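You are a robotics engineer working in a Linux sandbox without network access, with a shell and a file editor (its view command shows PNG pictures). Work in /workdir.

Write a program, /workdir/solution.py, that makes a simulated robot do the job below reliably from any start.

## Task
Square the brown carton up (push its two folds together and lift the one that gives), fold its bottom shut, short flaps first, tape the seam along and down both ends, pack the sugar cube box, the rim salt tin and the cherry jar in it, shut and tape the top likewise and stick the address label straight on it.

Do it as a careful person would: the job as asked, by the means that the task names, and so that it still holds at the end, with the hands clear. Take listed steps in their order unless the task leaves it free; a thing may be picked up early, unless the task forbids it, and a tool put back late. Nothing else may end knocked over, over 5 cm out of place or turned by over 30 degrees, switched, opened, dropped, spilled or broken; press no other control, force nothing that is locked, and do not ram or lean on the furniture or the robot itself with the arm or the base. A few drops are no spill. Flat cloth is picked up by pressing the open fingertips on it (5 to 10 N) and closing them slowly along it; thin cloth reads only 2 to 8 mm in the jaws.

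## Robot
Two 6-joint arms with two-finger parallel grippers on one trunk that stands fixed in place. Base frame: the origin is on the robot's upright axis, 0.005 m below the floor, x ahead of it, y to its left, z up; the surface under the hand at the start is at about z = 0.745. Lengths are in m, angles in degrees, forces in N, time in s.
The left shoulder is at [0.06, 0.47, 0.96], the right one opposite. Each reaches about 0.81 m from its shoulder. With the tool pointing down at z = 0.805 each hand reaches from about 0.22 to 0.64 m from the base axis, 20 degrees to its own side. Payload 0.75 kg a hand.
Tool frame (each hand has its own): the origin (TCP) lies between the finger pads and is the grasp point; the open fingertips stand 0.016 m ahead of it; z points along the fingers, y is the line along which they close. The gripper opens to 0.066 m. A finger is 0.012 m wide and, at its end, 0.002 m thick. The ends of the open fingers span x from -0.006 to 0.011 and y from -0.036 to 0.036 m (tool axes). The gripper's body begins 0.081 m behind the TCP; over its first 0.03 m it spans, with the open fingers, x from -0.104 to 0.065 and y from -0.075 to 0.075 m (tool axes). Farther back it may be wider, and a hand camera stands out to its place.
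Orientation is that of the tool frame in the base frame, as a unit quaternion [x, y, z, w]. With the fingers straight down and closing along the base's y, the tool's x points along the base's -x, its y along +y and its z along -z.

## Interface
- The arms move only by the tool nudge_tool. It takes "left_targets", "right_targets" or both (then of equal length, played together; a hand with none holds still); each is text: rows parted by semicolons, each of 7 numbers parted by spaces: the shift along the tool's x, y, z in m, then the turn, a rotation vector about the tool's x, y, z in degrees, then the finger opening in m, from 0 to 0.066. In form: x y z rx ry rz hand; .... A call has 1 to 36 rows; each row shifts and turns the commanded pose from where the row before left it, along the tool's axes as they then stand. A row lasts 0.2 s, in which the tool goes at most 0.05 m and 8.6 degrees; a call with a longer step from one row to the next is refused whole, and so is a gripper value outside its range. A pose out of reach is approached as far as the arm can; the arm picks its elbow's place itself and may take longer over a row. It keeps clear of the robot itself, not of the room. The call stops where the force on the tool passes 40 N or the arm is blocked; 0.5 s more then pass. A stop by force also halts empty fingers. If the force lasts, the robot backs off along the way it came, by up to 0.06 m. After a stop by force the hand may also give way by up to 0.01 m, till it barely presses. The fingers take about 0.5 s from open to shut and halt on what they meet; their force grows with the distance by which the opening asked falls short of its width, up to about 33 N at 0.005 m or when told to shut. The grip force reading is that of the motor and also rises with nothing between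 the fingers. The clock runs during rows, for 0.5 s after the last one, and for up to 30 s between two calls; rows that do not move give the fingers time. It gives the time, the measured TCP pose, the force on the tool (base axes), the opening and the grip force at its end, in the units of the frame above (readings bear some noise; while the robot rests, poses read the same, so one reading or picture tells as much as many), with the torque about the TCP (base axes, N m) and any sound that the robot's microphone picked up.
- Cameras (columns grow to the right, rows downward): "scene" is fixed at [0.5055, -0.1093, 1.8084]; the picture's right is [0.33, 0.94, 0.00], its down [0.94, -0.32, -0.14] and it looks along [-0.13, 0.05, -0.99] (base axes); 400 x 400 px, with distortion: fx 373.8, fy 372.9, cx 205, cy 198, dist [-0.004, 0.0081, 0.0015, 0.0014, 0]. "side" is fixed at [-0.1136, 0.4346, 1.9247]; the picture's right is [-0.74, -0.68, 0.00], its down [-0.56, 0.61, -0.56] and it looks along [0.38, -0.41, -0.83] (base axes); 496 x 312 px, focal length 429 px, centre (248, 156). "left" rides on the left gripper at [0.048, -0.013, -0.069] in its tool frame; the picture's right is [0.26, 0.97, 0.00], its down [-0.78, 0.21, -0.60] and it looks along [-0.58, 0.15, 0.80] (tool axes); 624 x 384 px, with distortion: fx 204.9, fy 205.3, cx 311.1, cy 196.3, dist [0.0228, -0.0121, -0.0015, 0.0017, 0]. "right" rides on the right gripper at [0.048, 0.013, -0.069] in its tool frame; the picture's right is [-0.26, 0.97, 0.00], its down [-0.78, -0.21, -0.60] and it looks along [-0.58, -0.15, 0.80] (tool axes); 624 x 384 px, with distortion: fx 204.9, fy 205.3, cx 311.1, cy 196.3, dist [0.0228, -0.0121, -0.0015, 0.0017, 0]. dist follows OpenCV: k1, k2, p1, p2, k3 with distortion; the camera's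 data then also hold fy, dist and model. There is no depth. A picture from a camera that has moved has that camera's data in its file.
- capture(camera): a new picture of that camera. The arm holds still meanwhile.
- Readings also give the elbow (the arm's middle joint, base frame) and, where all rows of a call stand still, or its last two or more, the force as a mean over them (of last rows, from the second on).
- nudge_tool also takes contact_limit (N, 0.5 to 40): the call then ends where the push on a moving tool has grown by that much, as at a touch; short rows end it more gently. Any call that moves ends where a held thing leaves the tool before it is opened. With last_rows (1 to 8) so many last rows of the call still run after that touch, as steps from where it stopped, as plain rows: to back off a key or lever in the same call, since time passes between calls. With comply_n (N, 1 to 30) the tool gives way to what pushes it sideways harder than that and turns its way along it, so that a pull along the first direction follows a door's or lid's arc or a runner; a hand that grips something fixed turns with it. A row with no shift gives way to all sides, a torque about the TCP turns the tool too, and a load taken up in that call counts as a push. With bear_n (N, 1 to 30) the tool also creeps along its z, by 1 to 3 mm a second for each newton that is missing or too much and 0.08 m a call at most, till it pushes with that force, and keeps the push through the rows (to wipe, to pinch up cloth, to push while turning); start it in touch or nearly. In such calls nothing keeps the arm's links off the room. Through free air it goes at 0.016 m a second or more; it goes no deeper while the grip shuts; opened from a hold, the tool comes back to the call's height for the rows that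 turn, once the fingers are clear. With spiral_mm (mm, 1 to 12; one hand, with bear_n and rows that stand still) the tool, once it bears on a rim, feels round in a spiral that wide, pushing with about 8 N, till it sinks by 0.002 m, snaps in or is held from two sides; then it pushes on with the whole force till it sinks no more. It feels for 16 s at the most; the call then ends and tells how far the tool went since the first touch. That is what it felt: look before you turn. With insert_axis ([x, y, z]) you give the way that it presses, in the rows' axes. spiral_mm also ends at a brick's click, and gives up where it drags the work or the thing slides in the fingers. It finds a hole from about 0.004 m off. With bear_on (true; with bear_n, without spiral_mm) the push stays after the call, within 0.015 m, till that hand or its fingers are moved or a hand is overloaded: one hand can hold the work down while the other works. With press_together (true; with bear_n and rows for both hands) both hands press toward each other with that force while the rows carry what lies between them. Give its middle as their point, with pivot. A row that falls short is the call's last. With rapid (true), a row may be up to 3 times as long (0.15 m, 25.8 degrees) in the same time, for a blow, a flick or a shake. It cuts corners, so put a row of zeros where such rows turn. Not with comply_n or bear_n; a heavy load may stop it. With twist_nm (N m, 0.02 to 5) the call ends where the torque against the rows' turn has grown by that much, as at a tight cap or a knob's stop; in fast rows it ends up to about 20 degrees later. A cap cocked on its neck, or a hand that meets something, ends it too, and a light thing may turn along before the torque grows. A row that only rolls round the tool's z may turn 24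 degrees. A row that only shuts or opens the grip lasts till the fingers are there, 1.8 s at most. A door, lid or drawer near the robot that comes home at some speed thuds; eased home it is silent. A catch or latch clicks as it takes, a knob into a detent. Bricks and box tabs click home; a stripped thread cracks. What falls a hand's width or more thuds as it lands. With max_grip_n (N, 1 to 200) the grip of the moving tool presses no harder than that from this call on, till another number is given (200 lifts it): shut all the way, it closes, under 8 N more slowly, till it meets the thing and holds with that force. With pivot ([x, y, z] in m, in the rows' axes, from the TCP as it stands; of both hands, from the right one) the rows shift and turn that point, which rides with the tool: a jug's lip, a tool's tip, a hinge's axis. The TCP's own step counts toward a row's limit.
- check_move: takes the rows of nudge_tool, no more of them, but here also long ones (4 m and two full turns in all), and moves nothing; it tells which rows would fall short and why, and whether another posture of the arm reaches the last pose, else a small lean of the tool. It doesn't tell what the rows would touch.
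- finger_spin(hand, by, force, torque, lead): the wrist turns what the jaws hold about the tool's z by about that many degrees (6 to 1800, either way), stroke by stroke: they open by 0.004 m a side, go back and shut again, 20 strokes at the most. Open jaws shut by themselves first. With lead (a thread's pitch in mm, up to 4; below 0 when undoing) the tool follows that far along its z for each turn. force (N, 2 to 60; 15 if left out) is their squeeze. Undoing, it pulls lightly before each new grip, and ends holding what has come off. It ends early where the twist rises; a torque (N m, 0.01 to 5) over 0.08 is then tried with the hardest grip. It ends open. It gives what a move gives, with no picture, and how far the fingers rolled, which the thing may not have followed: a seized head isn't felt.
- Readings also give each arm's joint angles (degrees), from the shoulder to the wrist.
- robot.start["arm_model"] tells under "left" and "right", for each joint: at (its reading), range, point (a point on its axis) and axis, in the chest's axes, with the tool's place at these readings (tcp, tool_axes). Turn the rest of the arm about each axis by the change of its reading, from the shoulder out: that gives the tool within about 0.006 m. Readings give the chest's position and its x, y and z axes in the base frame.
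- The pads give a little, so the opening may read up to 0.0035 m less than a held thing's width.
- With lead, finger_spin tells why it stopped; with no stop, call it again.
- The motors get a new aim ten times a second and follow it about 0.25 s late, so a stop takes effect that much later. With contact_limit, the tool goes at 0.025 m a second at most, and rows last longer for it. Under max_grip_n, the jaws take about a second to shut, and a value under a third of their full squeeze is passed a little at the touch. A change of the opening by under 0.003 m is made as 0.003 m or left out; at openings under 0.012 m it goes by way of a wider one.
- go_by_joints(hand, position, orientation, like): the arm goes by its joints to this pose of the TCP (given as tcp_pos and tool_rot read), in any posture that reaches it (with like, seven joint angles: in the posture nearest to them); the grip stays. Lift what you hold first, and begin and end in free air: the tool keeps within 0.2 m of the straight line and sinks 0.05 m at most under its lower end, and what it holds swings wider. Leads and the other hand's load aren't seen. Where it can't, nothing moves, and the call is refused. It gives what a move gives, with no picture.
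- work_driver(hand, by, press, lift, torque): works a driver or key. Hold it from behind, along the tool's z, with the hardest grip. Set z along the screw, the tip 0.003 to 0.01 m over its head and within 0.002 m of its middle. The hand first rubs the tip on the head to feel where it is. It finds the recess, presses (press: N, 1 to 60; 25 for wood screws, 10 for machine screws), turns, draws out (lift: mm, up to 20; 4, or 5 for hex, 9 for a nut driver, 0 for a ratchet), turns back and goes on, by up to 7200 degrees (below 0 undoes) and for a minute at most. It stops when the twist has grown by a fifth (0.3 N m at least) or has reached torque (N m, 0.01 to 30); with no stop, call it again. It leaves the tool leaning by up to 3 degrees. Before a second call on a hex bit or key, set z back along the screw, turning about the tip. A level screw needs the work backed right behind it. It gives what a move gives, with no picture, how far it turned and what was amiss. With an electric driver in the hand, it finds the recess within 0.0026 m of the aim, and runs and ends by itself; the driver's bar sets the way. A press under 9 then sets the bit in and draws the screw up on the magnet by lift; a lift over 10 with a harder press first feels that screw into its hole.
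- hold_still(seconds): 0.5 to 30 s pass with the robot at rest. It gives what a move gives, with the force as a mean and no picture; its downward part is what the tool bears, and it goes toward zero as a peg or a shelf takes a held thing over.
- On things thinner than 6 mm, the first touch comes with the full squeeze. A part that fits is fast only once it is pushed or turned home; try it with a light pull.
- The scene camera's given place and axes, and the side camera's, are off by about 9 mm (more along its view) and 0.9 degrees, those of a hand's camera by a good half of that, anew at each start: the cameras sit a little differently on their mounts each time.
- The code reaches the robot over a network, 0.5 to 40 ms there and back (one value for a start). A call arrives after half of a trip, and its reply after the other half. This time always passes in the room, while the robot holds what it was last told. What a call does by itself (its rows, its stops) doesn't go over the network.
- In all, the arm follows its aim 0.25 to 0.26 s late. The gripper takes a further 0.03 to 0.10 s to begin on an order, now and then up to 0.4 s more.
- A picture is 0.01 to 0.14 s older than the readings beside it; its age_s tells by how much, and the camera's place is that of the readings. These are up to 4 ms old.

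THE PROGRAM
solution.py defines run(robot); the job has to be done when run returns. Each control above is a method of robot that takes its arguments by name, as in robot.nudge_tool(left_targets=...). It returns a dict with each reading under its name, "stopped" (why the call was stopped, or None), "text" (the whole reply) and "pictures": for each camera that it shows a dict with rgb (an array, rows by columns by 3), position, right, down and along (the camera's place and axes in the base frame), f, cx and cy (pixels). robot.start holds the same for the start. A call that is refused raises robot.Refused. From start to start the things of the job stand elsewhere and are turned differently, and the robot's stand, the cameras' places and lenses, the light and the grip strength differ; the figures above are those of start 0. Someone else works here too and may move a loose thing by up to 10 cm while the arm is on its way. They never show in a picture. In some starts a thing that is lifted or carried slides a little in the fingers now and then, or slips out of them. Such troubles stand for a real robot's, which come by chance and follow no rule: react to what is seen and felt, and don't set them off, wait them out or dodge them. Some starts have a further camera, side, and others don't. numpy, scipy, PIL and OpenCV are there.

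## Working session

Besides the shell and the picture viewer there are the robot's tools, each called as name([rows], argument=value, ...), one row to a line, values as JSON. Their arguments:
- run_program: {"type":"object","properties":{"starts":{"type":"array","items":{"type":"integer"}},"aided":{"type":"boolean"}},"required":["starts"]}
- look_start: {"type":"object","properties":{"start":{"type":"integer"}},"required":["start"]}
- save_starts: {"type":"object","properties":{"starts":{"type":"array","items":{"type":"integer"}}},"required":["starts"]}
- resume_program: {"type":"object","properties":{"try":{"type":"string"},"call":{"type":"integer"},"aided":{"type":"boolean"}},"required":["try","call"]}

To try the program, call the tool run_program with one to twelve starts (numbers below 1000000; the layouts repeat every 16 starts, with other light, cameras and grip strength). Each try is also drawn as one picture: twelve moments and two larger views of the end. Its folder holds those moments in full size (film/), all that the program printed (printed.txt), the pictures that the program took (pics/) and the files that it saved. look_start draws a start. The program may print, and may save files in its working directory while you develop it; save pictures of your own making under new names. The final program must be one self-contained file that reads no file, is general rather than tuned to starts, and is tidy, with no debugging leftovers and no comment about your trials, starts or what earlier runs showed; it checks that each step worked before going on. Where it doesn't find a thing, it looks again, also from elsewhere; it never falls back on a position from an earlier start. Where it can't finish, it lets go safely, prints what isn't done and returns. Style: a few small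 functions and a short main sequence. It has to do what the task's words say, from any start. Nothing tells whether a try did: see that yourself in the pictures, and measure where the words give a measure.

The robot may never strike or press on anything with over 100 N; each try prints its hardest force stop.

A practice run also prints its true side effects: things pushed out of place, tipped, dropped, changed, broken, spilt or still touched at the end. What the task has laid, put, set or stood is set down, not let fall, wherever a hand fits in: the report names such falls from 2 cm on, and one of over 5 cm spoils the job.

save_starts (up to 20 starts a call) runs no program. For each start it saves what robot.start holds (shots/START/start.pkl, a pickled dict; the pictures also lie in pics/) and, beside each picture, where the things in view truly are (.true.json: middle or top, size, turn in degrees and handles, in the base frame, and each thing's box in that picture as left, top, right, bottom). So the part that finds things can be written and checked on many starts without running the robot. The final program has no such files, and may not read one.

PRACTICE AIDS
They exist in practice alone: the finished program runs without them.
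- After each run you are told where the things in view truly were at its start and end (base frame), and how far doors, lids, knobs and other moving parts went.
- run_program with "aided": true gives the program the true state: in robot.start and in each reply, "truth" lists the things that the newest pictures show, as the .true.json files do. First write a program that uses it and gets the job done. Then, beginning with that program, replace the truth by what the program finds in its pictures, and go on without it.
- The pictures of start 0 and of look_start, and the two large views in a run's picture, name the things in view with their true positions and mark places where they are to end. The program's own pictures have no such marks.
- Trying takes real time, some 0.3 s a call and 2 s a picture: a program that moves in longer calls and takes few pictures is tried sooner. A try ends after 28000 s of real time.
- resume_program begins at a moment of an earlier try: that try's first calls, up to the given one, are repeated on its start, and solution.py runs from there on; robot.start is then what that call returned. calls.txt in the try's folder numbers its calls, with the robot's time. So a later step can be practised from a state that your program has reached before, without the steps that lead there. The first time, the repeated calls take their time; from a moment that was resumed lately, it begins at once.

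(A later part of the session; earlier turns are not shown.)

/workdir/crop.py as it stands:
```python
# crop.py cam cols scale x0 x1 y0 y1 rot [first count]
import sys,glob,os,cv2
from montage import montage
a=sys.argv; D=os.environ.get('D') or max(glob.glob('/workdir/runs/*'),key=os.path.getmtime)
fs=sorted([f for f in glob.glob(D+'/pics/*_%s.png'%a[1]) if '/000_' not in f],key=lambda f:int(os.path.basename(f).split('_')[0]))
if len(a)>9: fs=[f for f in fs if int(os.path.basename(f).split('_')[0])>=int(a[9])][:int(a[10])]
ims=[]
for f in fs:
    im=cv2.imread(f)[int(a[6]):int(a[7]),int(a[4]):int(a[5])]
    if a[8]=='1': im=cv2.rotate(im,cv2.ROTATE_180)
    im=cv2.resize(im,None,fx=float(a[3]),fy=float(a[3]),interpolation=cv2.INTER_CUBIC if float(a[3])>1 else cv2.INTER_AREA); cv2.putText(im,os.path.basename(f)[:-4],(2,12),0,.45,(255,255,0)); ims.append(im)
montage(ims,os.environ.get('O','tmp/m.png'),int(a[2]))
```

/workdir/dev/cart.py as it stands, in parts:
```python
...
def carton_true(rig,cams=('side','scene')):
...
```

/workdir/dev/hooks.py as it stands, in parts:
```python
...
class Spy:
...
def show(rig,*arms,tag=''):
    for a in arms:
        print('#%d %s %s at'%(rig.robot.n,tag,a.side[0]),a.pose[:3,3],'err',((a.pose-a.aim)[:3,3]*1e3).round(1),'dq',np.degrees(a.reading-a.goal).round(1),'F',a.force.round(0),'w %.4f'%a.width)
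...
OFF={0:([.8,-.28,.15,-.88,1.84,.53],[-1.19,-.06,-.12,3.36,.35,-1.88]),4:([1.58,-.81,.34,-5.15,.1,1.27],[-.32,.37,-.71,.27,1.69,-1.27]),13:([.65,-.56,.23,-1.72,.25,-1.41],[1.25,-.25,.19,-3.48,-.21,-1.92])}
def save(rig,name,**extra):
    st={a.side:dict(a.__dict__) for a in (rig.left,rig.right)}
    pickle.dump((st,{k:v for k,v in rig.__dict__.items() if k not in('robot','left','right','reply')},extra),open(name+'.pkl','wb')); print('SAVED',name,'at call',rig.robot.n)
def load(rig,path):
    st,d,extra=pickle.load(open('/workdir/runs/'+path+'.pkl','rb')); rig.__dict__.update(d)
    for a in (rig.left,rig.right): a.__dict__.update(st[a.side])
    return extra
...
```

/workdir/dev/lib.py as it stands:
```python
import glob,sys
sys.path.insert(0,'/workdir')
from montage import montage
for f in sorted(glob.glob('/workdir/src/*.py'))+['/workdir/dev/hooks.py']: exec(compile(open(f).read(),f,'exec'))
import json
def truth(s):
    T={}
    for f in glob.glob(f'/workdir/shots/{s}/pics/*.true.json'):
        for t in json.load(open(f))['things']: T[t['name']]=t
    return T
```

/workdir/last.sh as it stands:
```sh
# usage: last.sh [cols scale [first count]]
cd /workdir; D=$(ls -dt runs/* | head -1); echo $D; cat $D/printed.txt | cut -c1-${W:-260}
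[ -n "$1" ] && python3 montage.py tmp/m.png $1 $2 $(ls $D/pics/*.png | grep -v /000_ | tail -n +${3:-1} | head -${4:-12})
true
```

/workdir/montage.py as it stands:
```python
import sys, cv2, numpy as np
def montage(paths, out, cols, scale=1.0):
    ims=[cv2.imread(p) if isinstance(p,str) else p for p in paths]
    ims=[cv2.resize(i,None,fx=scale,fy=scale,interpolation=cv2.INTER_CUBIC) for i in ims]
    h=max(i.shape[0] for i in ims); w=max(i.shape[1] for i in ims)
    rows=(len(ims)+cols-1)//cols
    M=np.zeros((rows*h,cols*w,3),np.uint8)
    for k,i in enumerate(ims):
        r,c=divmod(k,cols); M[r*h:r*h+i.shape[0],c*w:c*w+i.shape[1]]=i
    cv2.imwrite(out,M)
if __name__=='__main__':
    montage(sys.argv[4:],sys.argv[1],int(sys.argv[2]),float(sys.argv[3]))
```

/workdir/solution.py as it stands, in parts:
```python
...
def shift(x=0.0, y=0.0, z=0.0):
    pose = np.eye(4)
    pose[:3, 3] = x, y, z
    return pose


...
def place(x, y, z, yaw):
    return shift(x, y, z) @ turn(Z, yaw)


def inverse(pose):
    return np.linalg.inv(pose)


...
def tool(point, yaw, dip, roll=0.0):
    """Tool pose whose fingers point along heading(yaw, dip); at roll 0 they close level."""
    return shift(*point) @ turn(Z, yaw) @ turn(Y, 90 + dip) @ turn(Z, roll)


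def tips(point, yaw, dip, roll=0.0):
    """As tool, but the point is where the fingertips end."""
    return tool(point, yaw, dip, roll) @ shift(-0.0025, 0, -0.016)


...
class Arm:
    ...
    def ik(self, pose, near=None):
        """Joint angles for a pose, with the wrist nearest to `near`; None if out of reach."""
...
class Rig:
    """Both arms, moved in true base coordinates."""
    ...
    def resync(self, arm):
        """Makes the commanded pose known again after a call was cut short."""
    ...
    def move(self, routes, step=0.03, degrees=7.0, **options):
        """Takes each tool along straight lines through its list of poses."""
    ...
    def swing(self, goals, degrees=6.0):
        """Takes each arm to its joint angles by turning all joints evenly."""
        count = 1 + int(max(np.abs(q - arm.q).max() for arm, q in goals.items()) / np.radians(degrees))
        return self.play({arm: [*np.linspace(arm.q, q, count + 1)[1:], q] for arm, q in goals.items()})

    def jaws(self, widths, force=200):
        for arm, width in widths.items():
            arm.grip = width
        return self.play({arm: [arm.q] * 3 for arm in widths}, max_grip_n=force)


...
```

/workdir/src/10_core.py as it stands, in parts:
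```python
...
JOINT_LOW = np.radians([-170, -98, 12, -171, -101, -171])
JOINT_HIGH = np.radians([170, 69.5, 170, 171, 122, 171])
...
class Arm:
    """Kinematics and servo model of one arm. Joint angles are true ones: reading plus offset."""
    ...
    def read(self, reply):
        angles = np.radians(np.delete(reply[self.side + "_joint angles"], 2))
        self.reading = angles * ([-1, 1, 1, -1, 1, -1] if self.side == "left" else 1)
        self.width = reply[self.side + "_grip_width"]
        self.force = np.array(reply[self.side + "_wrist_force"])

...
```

View /workdir/tmp/m.png

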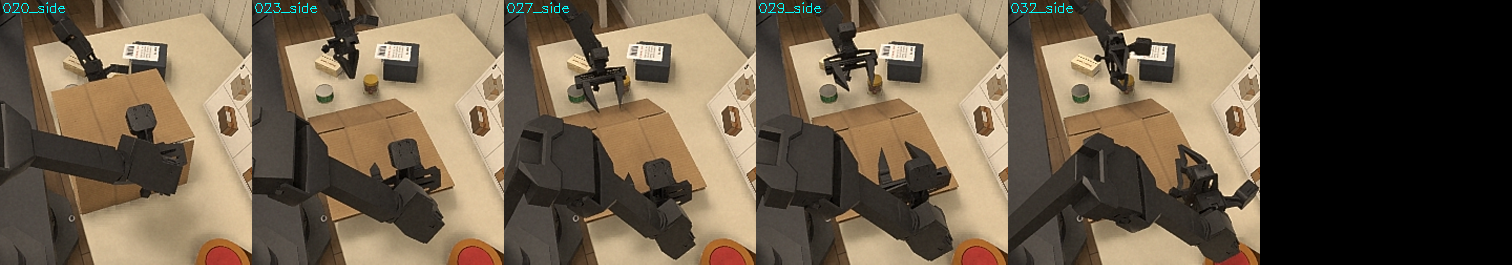

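```bash
cd /workdir; cat > dev/e10.py <<'E'
def run(robot):
    rig=Rig(Spy(robot)); L,R=rig.left,rig.right
    L.offset,R.offset=np.radians(OFF[4]); rig.resync(L); rig.resync(R)
    C=place(.401,-.137,.742,2); L.grip=.012
    l=lambda y,z,d=80: C@tips([-.03,y,z],-78,d,-90)
    def r(a,d,e,push=.012,w=.033):
        D=[-.02,-.12+push-.171*np.cos(np.radians(a)),.003+.171*np.sin(np.radians(a))]
        return C@tips(D,90,d,-90)@shift(0,-w,e)
    rig.swing({L:L.ik(l(.135,.12)),R:R.ik(shift(z=.12)@r(2,70,.008,-.012))})
    rig.move({L:[l(.137,.02),l(.135,0.001)],R:[shift(z=.02)@r(2,70,.008,-.012),r(2,70,.008,-.012)]})
    rig.move({R:[r(2,70,.008),r(10,65,.012),r(20,60,.018)]},step=.008); show(rig,L,R); carton_true(rig,('side',))
    rig.move({R:[r(30,55,.024),r(45,50,.032)]},step=.008); show(rig,L,R); carton_true(rig,('side','right'))
    rig.move({R:[r(45,22,.032,.005,.012)]},step=.008); show(rig,L,R); carton_true(rig,('side','right'))
    rig.jaws({R:.03}); rig.move({R:[r(45,20,.032,-.005,0)],L:[l(.14,.03)]},step=.008);  carton_true(rig,('side','right'))
    rig.jaws({R:0}); show(rig,R); K=carton_true(rig,('side','right')); print(inverse(K)@R.pose)
    save(rig,'pinch')
    R.load=(.12,np.array([0,0,.19]))
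    rig.move({L:[l(.16,.15),l(.35,.25,60)],R:[shift(y=-.02,z=.03)@R.aim,tool([.39,-.41,.742+.2],90,10,-90)]}); carton_true(rig,('side',))
    rig.move({R:[tool([.39,-.41,.742+.2],90,0,-45)]}); carton_true(rig,('side',))
    rig.move({R:[tool([.39,-.41,.742+.2],90,0,0)]}); carton_true(rig,('side',))
    rig.move({R:[tool([.39,-.41,.742+.163],90,0,0)]},step=.008); show(rig,R); K=carton_true(rig,('side',)); print(inverse(K)@R.pose)
    save(rig,'stood')
E
cat src/*.py dev/hooks.py dev/cart.py dev/e10.py > solution.py
```

```text
(no output)
```

run_program(starts=[4], aided=true)

```text
start 4: the program crashed; ended at 29 s after 24 calls; force stops 0; side effects: gift carton right is still touched; gift carton back is still touched; picture: runs/019_start4/film.png
truly, at the start (base frame, m): brown carton middle [0.401, -0.137, 0.744], turned -88.0 degrees; sugar cube box middle [0.337, 0.19, 0.759], turned 132.0 degrees; brown carton inside top [0.352, -0.139, 0.831], turned -88.0 degrees; rim salt tin middle [0.296, 0.061, 0.759], turned 123.0 degrees; cherry jar middle [0.429, 0.044, 0.772], turned 159.0 degrees; address label middle [0.541, 0.134, 0.817], turned -113.0 degrees; brown carton left bottom flap middle [0.305, -0.105, 0.751], turned to 0.0 degrees (shut 90.0, open 0.0); brown carton front bottom flap middle [0.302, -0.14, 0.744], turned to 0.0 degrees (shut 90.0, open 0.0); brown carton left wall middle [0.4, -0.102, 0.751], turned to 2.0 degrees (shut 90.0, open 0.0); brown carton back bottom flap middle [0.307, -0.31, 0.754], turned to 0.0 degrees (shut 90.0, open 0.0); brown carton back wall middle [0.406, -0.307, 0.754], turned to 178.0 degrees (shut 90.0, open 0.0); brown carton left top flap middle [0.495, -0.099, 0.751], turned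 to 0.0 degrees (shut 90.0, open 0.0); label feeder middle [0.565, 0.123, 0.78], turned -113.0 degrees; brown carton front top flap middle [0.5, -0.134, 0.744], turned to 0.0 degrees (shut 90.0, open 0.0); brown carton back top flap middle [0.505, -0.304, 0.754], turned to 0.0 degrees (shut 90.0, open 0.0)
truly, at the end (base frame, m): brown carton middle [0.401, -0.16, 0.922], turned -89.0 degrees; sugar cube box middle [0.337, 0.19, 0.759], turned 132.0 degrees; brown carton inside top [0.427, -0.16, 1.018], turned -89.0 degrees; rim salt tin middle [0.296, 0.061, 0.759], turned 123.0 degrees; cherry jar middle [0.429, 0.044, 0.772], turned 159.0 degrees; address label middle [0.541, 0.134, 0.817], turned -113.0 degrees; brown carton right wall middle [0.405, -0.365, 0.923], turned to 2.0 degrees (shut 90.0, open 0.0); brown carton back wall middle [0.41, -0.33, 0.928], turned to 178.0 degrees (shut 90.0, open 0.0); brown carton right bottom flap middle [0.338, -0.366, 0.99], turned to -0.0 degrees (shut 90.0, open 0.0); brown carton back bottom flap middle [0.34, -0.331, 0.998], turned to 0.0 degrees (shut 90.0, open 0.0); brown carton right top flap middle [0.472, -0.364, 0.855], turned to -0.0 degrees (shut 90.0, open 0.0); brown carton back top flap middle [0.479, -0.329, 0.858], turned to 0.0 degrees (shut 90.0, open 0.0); red tape gun middle [0.472, -0.561, 0.771], turned 12.0 degrees; brown carton front bottom flap middle [0.331, -0.161, 0.992], turned to 0.0 degrees (shut 90.0, open 0.0); brown carton front top flap middle [0.47, -0.159, 0.851], turned to 0.0 degrees (shut 90.0, open 0.0); brown carton left wall middle [0.405, -0.125, 0.927], turned to 2.0 degrees (shut 90.0, open 0.0)
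truly, parts that move: brown carton left bottom flap turns from 90 (shut) to 0 (open) degrees: 0 at the start, 0 to 0 on the way, 0 at the end; brown carton front bottom flap turns from 90 (shut) to 0 (open) degrees: 0 at the start, 0 to 0 on the way, 0 at the end; brown carton left wall turns from 90 (shut) to 0 (open) degrees: 2 at the start, 2 to 2 on the way, 2 at the end; brown carton back bottom flap turns from 90 (shut) to 0 (open) degrees: 0 at the start, 0 to 0 on the way, 0 at the end; brown carton back wall turns from 90 (shut) to 0 (open) degrees: 178 at the start, 178 to 178 on the way, 178 at the end; brown carton left top flap turns from 90 (shut) to 0 (open) degrees: 0 at the start, 0 to 0 on the way, 0 at the end; brown carton front top flap turns from 90 (shut) to 0 (open) degrees: 0 at the start, 0 to 0 on the way, 0 at the end; brown carton back top flap turns from 90 (shut) to 0 (open) degrees: 0 at the start, 0 to 0 on the way, 0 at the end
#6  l at [ 0.37  -0.     0.762] err [ 2.4 -0.5  3.3] dq [ 0.1 -0.4  0.1  0.2 -0.3  0.1] F [-7. 13.  6.] w 0.0115
#6  r at [ 0.389 -0.382  0.819] err [ 2.5 -5.1  0.9] dq [-0.7 -0.2 -0.2 -0.6 -0.1 -0.2] F [-1. -4. -9.] w 0.0659
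   K [ 0.406 -0.212  0.779] yaw -87.3 tilt 89.8 th 2.0 res 0.6 BB=0 FB=0 LB=0 BT=0 FT=0 LT=0 RT=0
#8  l at [ 0.37  -0.     0.761] err [ 2.4 -0.5  2.4] dq [ 0.1 -0.3  0.1  0.2 -0.4  0.1] F [-8. 14.  5.] w 0.0118
#8  r at [ 0.386 -0.332  0.876] err [ 1.2 -1.   1.3] dq [-0.2 -0.2 -0.1 -0.1 -0.  -0.3] F [-0. -1. -8.] w 0.0659
   K [ 0.405 -0.202  0.82 ] yaw -87.4 tilt 90.0 th 2.0 res 0.6 BB=0 FB=0 LB=0 RB=0 BT=0 FT=0 LT=0 RT=0
#11  l at [ 0.37  -0.     0.761] err [ 2.4 -0.5  2.4] dq [ 0.1 -0.3  0.1  0.2 -0.4  0.1] F [-7. 13.  6.] w 0.0126
#11  r at [ 0.386 -0.354  0.87 ] err [ 0.3  0.1 -1. ] dq [-0.   0.3  0.   0.3 -0.  -0.3] F [-11.   3.   4.] w 0.0659
   K [ 0.405 -0.211  0.801] yaw -87.5 tilt 90.0 th 2.0 res 0.6 BB=0 FB=0 LB=0 RB=0 BT=0 FT=0 LT=0 RT=0
   K [ 0.405 -0.214  0.803] yaw -87.3 tilt 90.0 th 2.0 res 0.5 BB=0 FB=0 LB=0 RB=0 BT=0 LT=0 RT=0
#18  r at [ 0.387 -0.369  0.859] err [-0.1 -0.1 -1. ] dq [-0.   0.2 -0.1 -0.1  0.1 -0.2] F [-9.  4.  4.] w 0.0089
   K [ 0.405 -0.212  0.809] yaw -87.4 tilt 90.0 th 2.0 res 0.6 BB=0 FB=0 LB=0 RB=0 BT=0 LT=0 RT=0
[[ 0.009  0.048 -0.999  0.163]
 [-0.002 -0.999 -0.048  0.002]
 [-1.     0.003 -0.008  0.026]
 [ 0.     0.     0.     1.   ]]
SAVED pinch at call 20
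   K [ 0.415 -0.248  0.914] yaw -89.4 tilt 90.4 th 2.0 res 0.6 BB=0 FB=0 RB=0 BT=0 FT=0 RT=0
   K [ 0.405 -0.245  0.925] yaw -89.4 tilt 44.6 th 2.0 res 0.7 BB=0 FB=0 RB=0 BT=0 FT=0 RT=0
Traceback (most recent call last):
  File "solution.py", line 412, in run
    rig.move({R:[tool([.39,-.41,.742+.2],90,0,0)]}); carton_true(rig,('side',))
    ~~~~~~~~^^^^^^^^^^^^^^^^^^^^^^^^^^^^^^^^^^^^^^^
  File "solution.py", line 260, in move
    raise Failed("the %s arm does not reach" % arm.side)
<run_path>.Failed: the right arm does not reach
```

```bash
cd /workdir; W=150 ./last.sh | head -6; python3 crop.py side 5 1.2 130 370 60 312 0
```

```text
runs/019_start4
#6  l at [ 0.37  -0.     0.762] err [ 2.4 -0.5  3.3] dq [ 0.1 -0.4  0.1  0.2 -0.3  0.1] F [-7. 13.  6.] w 0.0115
#6  r at [ 0.389 -0.382  0.819] err [ 2.5 -5.1  0.9] dq [-0.7 -0.2 -0.2 -0.6 -0.1 -0.2] F [-1. -4. -9.] w 0.0659
   K [ 0.406 -0.212  0.779] yaw -87.3 tilt 89.8 th 2.0 res 0.6 BB=0 FB=0 LB=0 BT=0 FT=0 LT=0 RT=0
#8  l at [ 0.37  -0.     0.761] err [ 2.4 -0.5  2.4] dq [ 0.1 -0.3  0.1  0.2 -0.4  0.1] F [-8. 14.  5.] w 0.0118
#8  r at [ 0.386 -0.332  0.876] err [ 1.2 -1.   1.3] dq [-0.2 -0.2 -0.1 -0.1 -0.  -0.3] F [-0. -1. -8.] w 0.0659
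```

View /workdir/tmp/m.png

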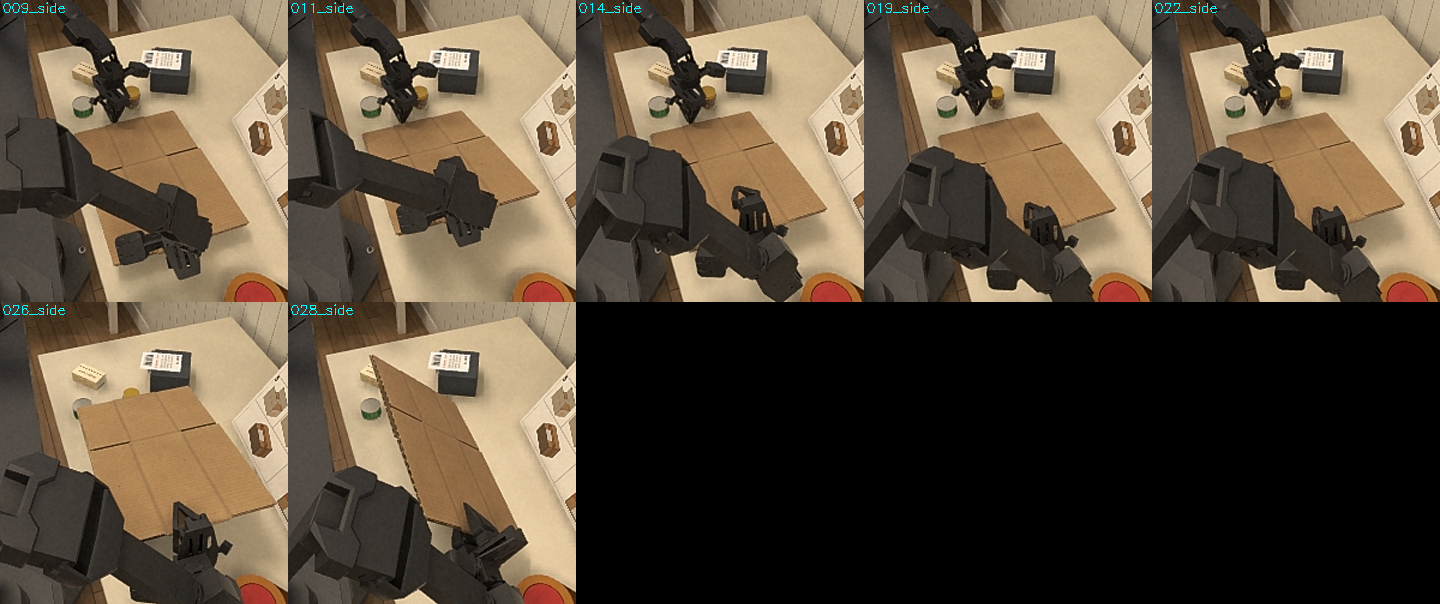

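```bash
cd /workdir; python3 - <<'E'
exec(open('/workdir/dev/lib.py').read())
st=pickle.load(open('/workdir/shots/4/start.pkl','rb')); R=Arm('right',st)
R.__dict__.update(pickle.load(open('runs/019_start4/pinch.pkl','rb'))[0]['right']); print(np.degrees(R.q))
q=R.q
JOINT_LOW[:]=-9;JOINT_HIGH[:]=9
for roll in (-90,-45,0,90,180):
    q=R.ik(tool([.39,-.41,.942],90,0,roll),q); print(roll,np.degrees(q))
for dip in (0,30,60,85):
    q=R.ik(tool([.39,-.41,.80],90,dip,90),q); print(dip,np.degrees(q))
print(st['arm_model']['right']['range'])
E
```

```text
[-14.503  29.526 121.697  66.134  80.138 117.937]
-90 [-22.959  28.717 118.595  70.377 102.161 120.577]
-45 [-22.959  28.717 118.595  70.377 102.161 165.577]
0 [-22.959  28.717 118.595  70.377 102.161 210.577]
90 [-22.959  28.717 118.595  70.377 102.161 300.577]
180 [-22.959  28.717 118.595  70.377 102.161 390.577]
0 [-22.959  53.856 110.479  67.809  96.046 284.479]
30 [-18.909  35.072 119.734  60.327  70.551 295.283]
60 [ -6.903  20.685 124.628  42.47   47.32  320.221]
85 [  7.338  16.496 124.099   7.89   39.031 361.221]
[[-175.0, 175.0], [-104.0, 70.0], [0.0, 0.0], [2.0, 178.0], [-175.0, 175.0], [-105.0, 126.0], [-175.0, 175.0]]
```

```bash
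cd /workdir; cat > dev/e10.py <<'E'
def run(robot):
    rig=Rig(Spy(robot)); L,R=rig.left,rig.right
    L.offset,R.offset=np.radians(OFF[4]); rig.resync(L); rig.resync(R)
    C=place(.401,-.137,.742,2); L.grip=.012
    l=lambda y,z,d=80: C@tips([-.02,y,z],-78,d,-90)
    def r(a,d,push=.012,down=0):
        # fingers straddle fold D: front tip on the back wall, rear finger at the fold or on the right wall
        c,s=np.cos(np.radians(a)),np.sin(np.radians(a)); cd,sd=np.cos(np.radians(d)),np.sin(np.radians(d))
        D=np.array([-.02,-.12-.17*c-.004*s+push,.008+.17*s-down])
        ahead=.066/sd if d>a else .066*(sd+cd*c/s)
        return C@tips(D+ahead*Y,90,d,90)@shift(0,-.033,0)
    rig.swing({L:L.ik(l(.135,.12)),R:R.ik(shift(z=.12)@r(2,78,-.012))})
    rig.move({L:[l(.137,.02),l(.135,0.001)],R:[r(2,78,-.012,-.02),r(2,78,-.012,-.001)]})
    for a,d,p in ((2,78,.01),(4,78,.02),(12,78,.018),(30,75,.012),(50,70,.01)):
        rig.move({R:[r(a,d,p,-.002)]},step=.008); show(rig,L,R); carton_true(rig,('side',))
    C=shift(-.04,-.11)@C
    rig.move({L:[l(.135,.001,70)],R:[r(50,70,.01)]},step=.008); show(rig,L,R); carton_true(rig,('side',))
    for a,d,dn in ((65,64,0),(80,57,.003),(88,52,.008)):
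        rig.move({L:[l(.135,.004,d)],R:[r(a,55,.008,dn)]},step=.008); show(rig,L,R); carton_true(rig,('side',))
    rig.move({L:[l(.17,.04,52),l(.3,.16,52),l(.42,.2,52)]}); carton_true(rig,('side',))
    save(rig,'s90',C=C)
    for top in (120,140,155):
        rig.move({R:[r(a,np.interp(a,[90,150],[55,75]),.008,np.interp(a,[100,130],[.008,.002])) for a in np.linspace(90,top,6)]},step=.008); show(rig,R); carton_true(rig,('side',))
        rig.move({R:[r(a,np.interp(a,[90,150],[55,75]),0,-.004) for a in np.linspace(top,50,9)]},step=.008); carton_true(rig,('side',))
        rig.move({R:[r(a,55,.005,0) for a in (60,70,80)]},step=.008); carton_true(rig,('side',))
E
cat src/*.py dev/hooks.py dev/cart.py dev/e10.py > solution.py; sed -i 's/for top in (120,140,155)/for top in (150,)/' solution.py
```

```text
(no output)
```

run_program(starts=[4], aided=true)

```text
start 4: the program ran to its end; ended at 41 s after 34 calls; force stops 3, the hardest at 58 N; side effects: none; picture: runs/020_start4/film.png
truly, at the start (base frame, m): brown carton middle [0.401, -0.137, 0.744], turned -88.0 degrees; sugar cube box middle [0.337, 0.19, 0.759], turned 132.0 degrees; brown carton inside top [0.352, -0.139, 0.831], turned -88.0 degrees; rim salt tin middle [0.296, 0.061, 0.759], turned 123.0 degrees; cherry jar middle [0.429, 0.044, 0.772], turned 159.0 degrees; address label middle [0.541, 0.134, 0.817], turned -113.0 degrees; brown carton left bottom flap middle [0.305, -0.105, 0.751], turned to 0.0 degrees (shut 90.0, open 0.0); brown carton front bottom flap middle [0.302, -0.14, 0.744], turned to 0.0 degrees (shut 90.0, open 0.0); brown carton left wall middle [0.4, -0.102, 0.751], turned to 2.0 degrees (shut 90.0, open 0.0); brown carton back bottom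 flap middle [0.307, -0.31, 0.754], turned to 0.0 degrees (shut 90.0, open 0.0); brown carton back wall middle [0.406, -0.307, 0.754], turned to 178.0 degrees (shut 90.0, open 0.0); brown carton left top flap middle [0.495, -0.099, 0.751], turned to 0.0 degrees (shut 90.0, open 0.0); label feeder middle [0.565, 0.123, 0.78], turned -113.0 degrees; brown carton front top flap middle [0.5, -0.134, 0.744], turned to 0.0 degrees (shut 90.0, open 0.0); brown carton back top flap middle [0.505, -0.304, 0.754], turned to 0.0 degrees (shut 90.0, open 0.0)
truly, at the end (base frame, m): brown carton middle [0.375, -0.039, 0.744], turned -90.0 degrees; sugar cube box middle [0.337, 0.19, 0.759], turned 132.0 degrees; brown carton inside top [0.325, -0.039, 0.831], turned -90.0 degrees; rim salt tin middle [0.3, 0.106, 0.759], turned 137.0 degrees; cherry jar middle [0.436, 0.104, 0.772], turned 171.0 degrees; address label middle [0.541, 0.134, 0.817], turned -113.0 degrees; brown carton right wall middle [0.373, -0.245, 0.747], turned to 2.0 degrees (shut 90.0, open 0.0); brown carton right bottom flap middle [0.278, -0.244, 0.747], turned to 0.0 degrees (shut 90.0, open 0.0); brown carton back wall middle [0.373, -0.209, 0.754], turned to 178.0 degrees (shut 90.0, open 0.0); brown carton right top flap middle [0.468, -0.245, 0.747], turned to 0.1 degrees (shut 90.0, open 0.0); brown carton back bottom flap middle [0.274, -0.208, 0.754], turned to 0.2 degrees (shut 90.0, open 0.0); brown carton back top flap middle [0.472, -0.21, 0.754], turned to 0.2 degrees (shut 90.0, open 0.0); red tape gun middle [0.472, -0.561, 0.771], turned 12.0 degrees; brown carton left bottom flap middle [0.28, -0.003, 0.751], turned to -0.3 degrees (shut 90.0, open 0.0); brown carton left wall middle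 [0.375, -0.004, 0.751], turned to 2.0 degrees (shut 90.0, open 0.0); label feeder middle [0.565, 0.124, 0.78], turned -113.0 degrees
truly, parts that move: brown carton left bottom flap turns from 90 (shut) to 0 (open) degrees: 0 at the start, -1.7 to 0 on the way, -0.3 at the end; brown carton front bottom flap turns from 90 (shut) to 0 (open) degrees: 0 at the start, 0 to 2.2 on the way, 0.6 at the end; brown carton left wall turns from 90 (shut) to 0 (open) degrees: 2 at the start, 2 to 2 on the way, 2 at the end; brown carton back bottom flap turns from 90 (shut) to 0 (open) degrees: 0 at the start, 0 to 0.2 on the way, 0.2 at the end; brown carton back wall turns from 90 (shut) to 0 (open) degrees: 178 at the start, 178 to 178 on the way, 178 at the end; brown carton left top flap turns from 90 (shut) to 0 (open) degrees: 0 at the start, 0 to 0.5 on the way, 0 at the end; brown carton front top flap turns from 90 (shut) to 0 (open) degrees: 0 at the start, -0.5 to 0 on the way, -0 at the end; brown carton back top flap turns from 90 (shut) to 0 (open) degrees: 0 at the start, 0 to 0.2 on the way, 0.2 at the end
 -0.4  0.1 -0.4] F [-2. -7. -6.] w 0.0659
   K [ 0.407 -0.194  0.833] yaw -87.3 tilt 90.0 th 2.0 res 0.6 BB=0 FB=0 LB=0 RB=0 BT=0 LT=0 RT=0
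#15  l at [ 0.347 -0.102  0.761] err [9.8 4.4 3.2] dq [ 0.9 -0.1 -0.4  0.2  0.7  0.5] F [-11.  31.   6.] w 0.0115
#15  r at [ 0.351 -0.438  0.886] err [ 0.5 -1.5  2.5] dq [-0.6 -0.4 -0.   0.5  0.3  0. ] F [13. -3. -2.] w 0.0659
   K [ 0.369 -0.301  0.831] yaw -88.5 tilt 90.0 th 2.0 res 0.6 BB=0 FB=0 LB=0 RB=0 BT=0 LT=0 RT=0
#17  l at [ 0.344 -0.101  0.761] err [6.9 4.8 0.7] dq [ 0.7 -0.2  0.3  0.1  0.2  0.5] F [ 10. -14.  -4.] w 0.0104
#17  r at [ 0.35  -0.408  0.897] err [ 1.4 -8.1 -1.5] dq [-1.3  0.1 -0.1 -0.6 -0.2 -1. ] F [  0. -10.   8.] w 0.0659
   K [ 0.369 -0.296  0.84 ] yaw -87.6 tilt 90.0 th 2.0 res 0.5 BB=0 FB=0 LB=0 RB=0 BT=0 FT=0 LT=0 RT=0
#19  l at [ 0.347 -0.097  0.765] err [10.6  6.7  5.8] dq [ 1.2 -0.9  0.4  0.1  0.6  0.7] F [ 7. -4.  2.] w 0.0104
#19  r at [ 0.352 -0.386  0.914] err [  4.5 -18.    5.5] dq [-2.8 -1.6 -0.1 -1.6 -0.2 -0.5] F [  2. -27.  10.] w 0.0662
   K [ 0.37  -0.279  0.849] yaw -87.9 tilt 90.0 th 2.0 res 0.6 BB=0 FB=0 LB=0 RB=0 BT=0 FT=0 LT=0 RT=0
  #21 nudge_tool stopped in row 3 (right hand): the force on the tool passed its limit at 40 N (the readings are from after the stop); the commanded pose is now the measured one 
#23  l at [ 0.348 -0.096  0.769] err [-0.4  0.1  0.1] dq [ 0.   0.  -0.1  0.   0.3  0.2] F [ 1. -4. -1.] w 0.0122
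#23  r at [ 0.355 -0.385  0.914] err [0. 0. 0.] dq [0. 0. 0. 0. 0. 0.] F [-3.  0. -3.] w 0.0659
   K [ 0.371 -0.276  0.849] yaw -87.8 tilt 90.0 th 2.0 res 0.4 BB=0 FB=0 LB=0 RB=0 BT=0 FT=0 LT=0 RT=0
   K [ 0.371 -0.276  0.849] yaw -87.8 tilt 90.0 th 2.0 res 0.5 BB=0 FB=0 LB=0 RB=0 BT=0 FT=0 RT=0
SAVED s90 at call 26
  #27 nudge_tool stopped in row 24 (right hand): the force on the tool passed its limit at 58 N (the readings are from after the stop); the commanded pose is now the measured one 
#28  r at [ 0.35  -0.228  0.891] err [0. 0. 0.] dq [0.  0.  0.  0.  0.  0.1] F [-4. -3. -3.] w 0.0662
   K [ 0.374 -0.103  0.839] yaw -90.4 tilt 92.7 th 2.0 res 0.5 BB=0 FB=2 LB=-1 RB=0 BT=0 FT=0 RT=0
  #30 nudge_tool stopped in row 4 (right hand): the force on the tool passed its limit at 46 N (the readings are from after the stop); the commanded pose is now the measured one 
   K [ 0.374 -0.103  0.84 ] yaw -90.3 tilt 92.5 th 2.0 res 0.6 BB=0 FB=1 LB=-1 RB=0 BT=0 FT=0 RT=0
   K [ 0.374 -0.124  0.749] yaw -90.5 tilt 90.0 th 2.0 res 0.5 BB=0 FB=0 LB=0 BT=0 FT=0 LT=0
```

```bash
cd /workdir; W=130 ./last.sh | head -22; python3 crop.py side 7 .9 130 370 60 312 0
```

```text
runs/020_start4
#5  l at [ 0.378 -0.001  0.762] err [ 0.4 -1.6  3.1] dq [-0.1 -0.2 -0.2  0.2  0.1  0. ] F [-9. 16.  6.] w 0.0111
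#5  r at [ 0.394 -0.391  0.766] err [ 1.7 -5.5 -0.6] dq [-0.7  0.1 -0.1 -0.6 -0.2  0.4] F [-11. -10.   6.] w 0.0659
   K [ 0.405 -0.216  0.749] yaw -87.9 tilt 90.0 th 2.0 res 0.4 BB=0 FB=0 LB=0 BT=0 FT=0 LT=0
#7  l at [0.379 0.001 0.761] err [1.  0.1 1.9] dq [-0.  -0.1 -0.2  0.4  0.3  0. ] F [-11.  18.   9.] w 0.0089
#7  r at [ 0.396 -0.388  0.773] err [  4.4 -12.4   0.4] dq [-1.7 -0.  -0.2 -1.3 -0.1 -0.4] F [  5. -15.  -9.] w 0.0662
   K [ 0.405 -0.213  0.752] yaw -87.7 tilt 90.0 th 2.0 res 0.4 BB=0 FB=0 LB=0 BT=0 FT=0 LT=0
#9  l at [0.379 0.001 0.761] err [0.8 0.4 1.9] dq [-0.  -0.1 -0.2  0.4  0.4  0. ] F [-10.  20.   8.] w 0.0089
#9  r at [ 0.395 -0.386  0.797] err [  3.6 -11.3   1.3] dq [-1.5 -0.3  0.  -1.3 -0.2 -0.1] F [ -2. -13. -10.] w 0.0659
   K [ 0.405 -0.212  0.764] yaw -87.7 tilt 90.0 th 2.0 res 0.6 BB=0 FB=0 LB=0 RB=0 BT=0 FT=0 LT=0
#11  l at [0.379 0.002 0.761] err [1.4 1.2 1.8] dq [ 0.1 -0.1 -0.2  0.4  0.5  0.2] F [-10.  19.  11.] w 0.0081
#11  r at [ 0.396 -0.379  0.846] err [  5.1 -16.3   2.3] dq [-1.8 -0.6 -0.1 -2.3 -0.2 -0.1] F [ -2. -17.  -6.] w 0.0662
   K [ 0.406 -0.207  0.789] yaw -87.5 tilt 90.0 th 2.0 res 0.6 BB=0 FB=0 LB=0 RB=0 BT=0 FT=0 LT=0 RT=0
#13  l at [0.381 0.002 0.761] err [2.8 1.  2.4] dq [ 0.2 -0.1 -0.3  0.4  0.4  0.2] F [-6. 16.  7.] w 0.0111
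#13  r at [ 0.393 -0.331  0.889] err [ 3.1 -5.   3.5] dq [-0.7 -0.5 -0.2 -0.4  0.1 -0.4] F [-2. -7. -6.] w 0.0659
   K [ 0.407 -0.194  0.833] yaw -87.3 tilt 90.0 th 2.0 res 0.6 BB=0 FB=0 LB=0 RB=0 BT=0 LT=0 RT=0
#15  l at [ 0.347 -0.102  0.761] err [9.8 4.4 3.2] dq [ 0.9 -0.1 -0.4  0.2  0.7  0.5] F [-11.  31.   6.] w 0.0115
#15  r at [ 0.351 -0.438  0.886] err [ 0.5 -1.5  2.5] dq [-0.6 -0.4 -0.   0.5  0.3  0. ] F [13. -3. -2.] w 0.0659
   K [ 0.369 -0.301  0.831] yaw -88.5 tilt 90.0 th 2.0 res 0.6 BB=0 FB=0 LB=0 RB=0 BT=0 LT=0 RT=0
#17  l at [ 0.344 -0.101  0.761] err [6.9 4.8 0.7] dq [ 0.7 -0.2  0.3  0.1  0.2  0.5] F [ 10. -14.  -4.] w 0.0104
#17  r at [ 0.35  -0.408  0.897] err [ 1.4 -8.1 -1.5] dq [-1.3  0.1 -0.1 -0.6 -0.2 -1. ] F [  0. -10.   8.] w 0.0659
   K [ 0.369 -0.296  0.84 ] yaw -87.6 tilt 90.0 th 2.0 res 0.5 BB=0 FB=0 LB=0 RB=0 BT=0 FT=0 LT=0 RT=0
```

View /workdir/tmp/m.png

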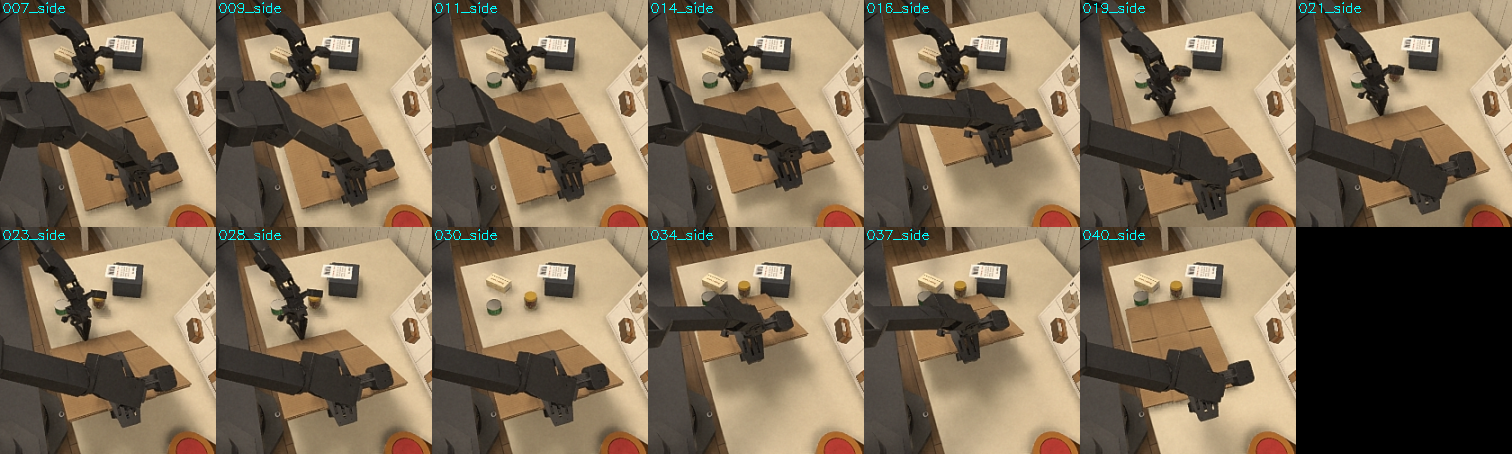

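```bash
cd /workdir; for r in 006 007; do echo == $r; sed -n '/^def run/,$p' runs/${r}_start4/solution.py | head -16 | cut -c1-190; cut -c1-150 runs/${r}_start4/printed.txt | head -24; done; head -3 runs/014_start4/printed.txt | cut -c1-150
```

```text
== 006
def run(robot):
    print(os.getcwd(),os.path.exists('/workdir/tmp'),os.listdir('.'))
    rig=Rig(Spy(robot)); L,R=rig.left,rig.right
    L.offset,R.offset=np.radians(OFF[4])
    C=place(.401,-.137,.742,2)   # x toward top, y left
    rig.jaws({L:.05,R:.05})
    l=lambda y,z,d=55: C@tips([0,y,z],-90,d)
    r=lambda y,z,d=45: C@tips([0,y,z],90,d)
    rig.swing({L:L.ik(l(.135,.12)),R:R.ik(r(-.315,.2,70))}); show(rig,L,R)
    rig.move({L:[l(.133,.03)],R:[r(-.315,.03,60)]}); show(rig,L,R)
    for z in (.02,.014,.008,.004,.000):
        rig.move({L:[l(.133,z)],R:[r(-.315,z,60)]}); show(rig,L,R)
    rig.move({L:[l(.128,.003)],R:[r(-.305,.005,60)]}); show(rig,L,R)
    snap(rig,'left','right','side')
    def arc(a,rad=.172): return r(-.12-rad*np.cos(np.radians(a))-.003,.002+rad*np.sin(np.radians(a)),60)
    rig.move({R:[arc(1,.168)]},step=.004); show(rig,L,R); snap(rig,'right')
/workdir/runs/006_start4 True ['.link', 'solution.py', 'printed.txt', 'pics']
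#2  l at [0.399 0.004 0.886] err [ 2.7 -0.8  9.2] dq [ 0.1 -0.8 -0.3  0.1  0.1 -0.2] F [-1.  1.  5.] w 0.0500
#2  r at [ 0.413 -0.453  0.963] err [0.5 1.8 4.8] dq [-0.2 -0.6  0.   0.9  0.1 -0.5] F [15. -2.  1.] w 0.0500
#3  l at [ 0.4   -0.001  0.801] err [ 3.4 -4.3 14.2] dq [-0.  -1.3 -0.2 -0.4 -0.1  0.7] F [-8.  9.  8.] w 0.0500
#3  r at [ 0.412 -0.453  0.789] err [0.2 4.5 2.4] dq [ 0.2 -0.2  0.3  1.3  0.4 -0.7] F [-1.  1.  5.] w 0.0500
#4  l at [ 0.402 -0.005  0.796] err [ 6.  -8.2 19.9] dq [-0.2 -1.5 -0.9  0.3 -0.2 -0.4] F [-7.  8.  9.] w 0.0500
#4  r at [ 0.412 -0.454  0.778] err [-0.6  3.8  0.8] dq [ 0.1  0.   0.3  1.2  0.3 -0.9] F [-3.  1.  4.] w 0.0500
#5  l at [ 0.403 -0.007  0.794] err [  6.9 -10.1  23.4] dq [-0.3 -1.7 -1.1  0.5 -0.3 -0.4] F [-8.  7. 11.] w 0.0500
#5  r at [ 0.411 -0.454  0.773] err [-1.   3.7  2. ] dq [ 0.1 -0.2  0.2  0.9  0.6 -0.6] F [-9.  2.  6.] w 0.0500
#6  l at [ 0.404 -0.009  0.792] err [  7.8 -12.2  27.8] dq [-0.4 -2.1 -1.2  0.4 -0.4 -0.3] F [-6.  6. 12.] w 0.0500
#6  r at [ 0.416 -0.454  0.769] err [3.7 3.2 3.8] dq [ 0.1 -0.4  0.1  1.7 -0.  -1.1] F [-6.  2.  5.] w 0.0500
#7  l at [ 0.405 -0.01   0.79 ] err [  8.8 -13.2  29.9] dq [-0.3 -2.2 -1.2 -0.4 -0.4  0.8] F [-8.  6. 12.] w 0.0503
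#7  r at [ 0.415 -0.454  0.764] err [2.4 3.6 3. ] dq [ 0.1 -0.3  0.2  1.6  0.2 -1. ] F [-10.   2.   6.] w 0.0500
#8  l at [ 0.405 -0.011  0.79 ] err [  8.7 -14.1  33. ] dq [-0.3 -2.5 -1.2 -0.5 -0.2  0.8] F [-5.  5. 15.] w 0.0503
#8  r at [ 0.415 -0.454  0.761] err [2.8 3.3 3.9] dq [ 0.1 -0.4  0.1  1.5  0.2 -1. ] F [-11.   2.   8.] w 0.0503
#9  l at [ 0.405 -0.013  0.787] err [  8.4 -11.4  27.7] dq [-0.1 -2.  -1.3 -0.1  0.1  0.8] F [-7.  8. 12.] w 0.0503
#9  r at [ 0.415 -0.444  0.767] err [2.8 3.2 5.2] dq [ 0.1 -0.7  0.1  1.4  0.3 -1.1] F [12. -4. -8.] w 0.0500
   carton [0.401, -0.137, 0.744] -88.0 0 BTF=0 BW=178 FTF=0 LBF=0 LTF=0 LW=2 RBF=0 RTF=0 RW=2
#13  l at [ 0.405 -0.014  0.788] err [  8.8 -11.7  28.2] dq [-0.1 -2.  -1.4 -0.   0.1  0.8] F [-8.  7. 11.] w 0.0503
#13  r at [ 0.414 -0.431  0.767] err [2.5 2.7 5.1] dq [ 0.  -0.6  0.1  1.2  0.4 -0.9] F [12. -5. -8.] w 0.0500
   carton [0.4, -0.13, 0.744] -88.0 0 BTF=0 BW=178 FTF=0 LBF=0 LTF=0 LW=2 RBF=0 RTF=0 RW=2
#15  l at [ 0.405 -0.014  0.788] err [  8.8 -11.7  28.2] dq [-0.1 -2.  -1.4 -0.   0.1  0.8] F [-6.  8. 11.] w 0.0503
#15  r at [ 0.413 -0.424  0.792] err [2.1 2.6 4.2] dq [-0.  -0.4  0.   1.2  0.4 -0.9] F [12. -2. -9.] w 0.0500
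   carton [0.4, -0.13, 0.744] -88.0 0 BTF=0 BW=178 FTF=0 LBF=0 LTF=0 LW=2 RBF=0 RTF=0 RW=2
== 007
def run(robot):
    rig=Rig(Spy(robot)); L,R=rig.left,rig.right
    L.offset,R.offset=np.radians(OFF[4]); rig.resync(L); rig.resync(R); show(rig,L,R)
    C=place(.401,-.137,.742,2)   # x toward top, y left
    rig.jaws({L:.03,R:.05})
    l=lambda y,z,d=80: C@tips([-.02,y,z],-90,d)
    r=lambda y,z,d=45: C@tips([-.02,y,z],90,d)
    rig.swing({L:L.ik(l(.135,.12)),R:R.ik(r(-.315,.2,70))}); show(rig,L,R)
    rig.move({L:[l(.133,.02)],R:[r(-.31,.02,55)]}); show(rig,L,R)
    for z in (.006,.000):
        rig.move({L:[l(.133,z)],R:[r(-.31,z,55)]}); show(rig,L,R)
    def arc(a,rad=.172): return r(-.115-rad*np.cos(np.radians(a)),.002+rad*np.sin(np.radians(a)),55)
    for rad in (.175,.168,.162): rig.move({R:[arc(0,rad)]},step=.004); show(rig,L,R)
    snap(rig,'left','right')
    for a in (5,10,20,35,50,65,80,90):
        if a==50: rig.move({L:[l(.133,0,65)]})
#2  l at [0.311 0.156 1.049] err [0.5 0.4 0. ] dq [ 0.1  0.   0.  -0.   0.   0. ] F [ 1. -2. -0.] w 0.0659
#2  r at [ 0.316 -0.163  1.07 ] err [0. 0. 0.] dq [ 0.  0.  0. -0.  0.  0.] F [-3. -3. -4.] w 0.0659
#4  l at [ 0.377 -0.004  0.88 ] err [ 0.4 -1.7  2.3] dq [-0.1 -0.1 -0.3 -0.  -0.1  0. ] F [-11.  17.   0.] w 0.0300
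#4  r at [ 0.392 -0.455  0.959] err [-0.   0.8  1.2] dq [ 0.1 -0.4  0.2  0.  -0.3  0.2] F [12. -1.  0.] w 0.0500
#5  l at [ 0.376 -0.005  0.778] err [-0.5 -0.5 -0. ] dq [-0.  -0.1  0.3 -0.1 -0.3  0.2] F [ 0. -0.  5.] w 0.0300
#5  r at [ 0.392 -0.454  0.776] err [-0.5  0.6 -0.8] dq [ 0.2  0.1 -0.  -0.3 -0.1  0.4] F [-10.   3.   6.] w 0.0500
#6  l at [ 0.375 -0.006  0.767] err [-1.  -1.3  2.7] dq [-0.1 -0.4  0.4 -0.1 -0.3  0.1] F [ 0. -1.  5.] w 0.0300
#6  r at [ 0.392 -0.454  0.762] err [-0.5  0.8 -0.8] dq [ 0.2  0.1  0.  -0.2 -0.1  0.3] F [-10.   3.   7.] w 0.0500
#7  l at [ 0.374 -0.006  0.761] err [-2.2 -1.7  3.1] dq [-0.2 -0.5  0.4 -0.2 -0.2  0.1] F [-2.  3.  9.] w 0.0300
#7  r at [ 0.393 -0.454  0.761] err [0.8 0.3 4. ] dq [ 0.1 -0.7 -0.  -0.4  0.4  0.5] F [-16.   3.  18.] w 0.0496
#8  l at [ 0.374 -0.006  0.761] err [-2.2 -1.7  3.1] dq [-0.2 -0.5  0.4 -0.2 -0.2  0.1] F [-4.  4. 12.] w 0.0300
#8  r at [ 0.393 -0.436  0.76 ] err [ 1.4 -0.9  1.9] dq [-0.1 -0.4  0.1  0.2 -0.1 -0.1] F [10. -4. -8.] w 0.0500
#9  l at [ 0.376 -0.005  0.761] err [-0.5 -0.6  3.1] dq [-0.  -0.5  0.4 -0.2 -0.2  0.2] F [-2.  4. 11.] w 0.0300
#9  r at [ 0.394 -0.431  0.761] err [ 2.9 -3.6  2.2] dq [-0.5 -0.4 -0.1 -0.1 -0.1 -0. ] F [11. -8. -6.] w 0.0500
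#10  l at [ 0.379 -0.003  0.761] err [2.2 1.2 3. ] dq [ 0.3 -0.5  0.4 -0.1 -0.2  0.2] F [-0.  5. 11.] w 0.0300
#10  r at [ 0.393 -0.429  0.761] err [ 2.5 -7.1  2.2] dq [-0.9 -0.6  0.  -0.4 -0.4 -0.2] F [ 11. -13.  -5.] w 0.0500
   carton [0.401, -0.127, 0.744] -88.0 0 BBF=0 BW=178 FBF=0 LBF=0 LTF=0 LW=2 RBF=0 RTF=0 RW=2
#13  r at [ 0.392 -0.427  0.773] err [ 1.  -8.2  0.2] dq [-1.2 -0.2 -0.1 -0.7 -0.1 -0.1] F [ 12. -12.  -9.] w 0.0500
   carton [0.401, -0.126, 0.747] -88.0 1 BBF=0 BW=177 FBF=0 LBF=0 LTF=0 LW=2 RBF=0 RTF=0 RW=2
#15  r at [ 0.393 -0.426  0.787] err [ 1.8 -8.8  0.6] dq [-1.2 -0.2 -0.2 -0.9 -0.1 -0. ] F [ 12. -12.  -9.] w 0.0500
   carton [0.401, -0.125, 0.75] -88.0 3 BBF=0 BW=176 FBF=0 LBF=0 LTF=0 LW=3 RBF=0 RTF=0 RW=3
#17  r at [ 0.393 -0.42   0.814] err [ 2.3 -9.9  0.7] dq [-1.3 -0.2 -0.3 -1.1 -0.1  0. ] F [ 13. -13.  -6.] w 0.0500
   carton [0.402, -0.125, 0.748] -88.0 2 BBF=0 BW=165 FBF=0 FTF=0 LBF=0 LTF=0 LW=14 RBF=0 RTF=0 RW=14
#19  r at [ 0.394 -0.399  0.853] err [ 4.  -8.   3.1] dq [-1.  -0.4 -0.6 -1.   0.1  0.5] F [-3. -9. -5.] w 0.0500
[-0.923  0.772  0.998 -0.073  1.213 -1.147]
#6  l at [0.404 0.004 0.762] err [6.  2.6 3. ] dq [ 0.5 -0.  -0.6  0.4  0.5  0.4] F [-7. 16.  5.] w 0.0111
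#6  r at [ 0.411 -0.367  0.89 ] err [ 2.2 -5.1  2.4] dq [-0.4 -0.4 -0.5 -1.1  0.1  0.6] F [-2. -4. -6.] w 0.0500
```

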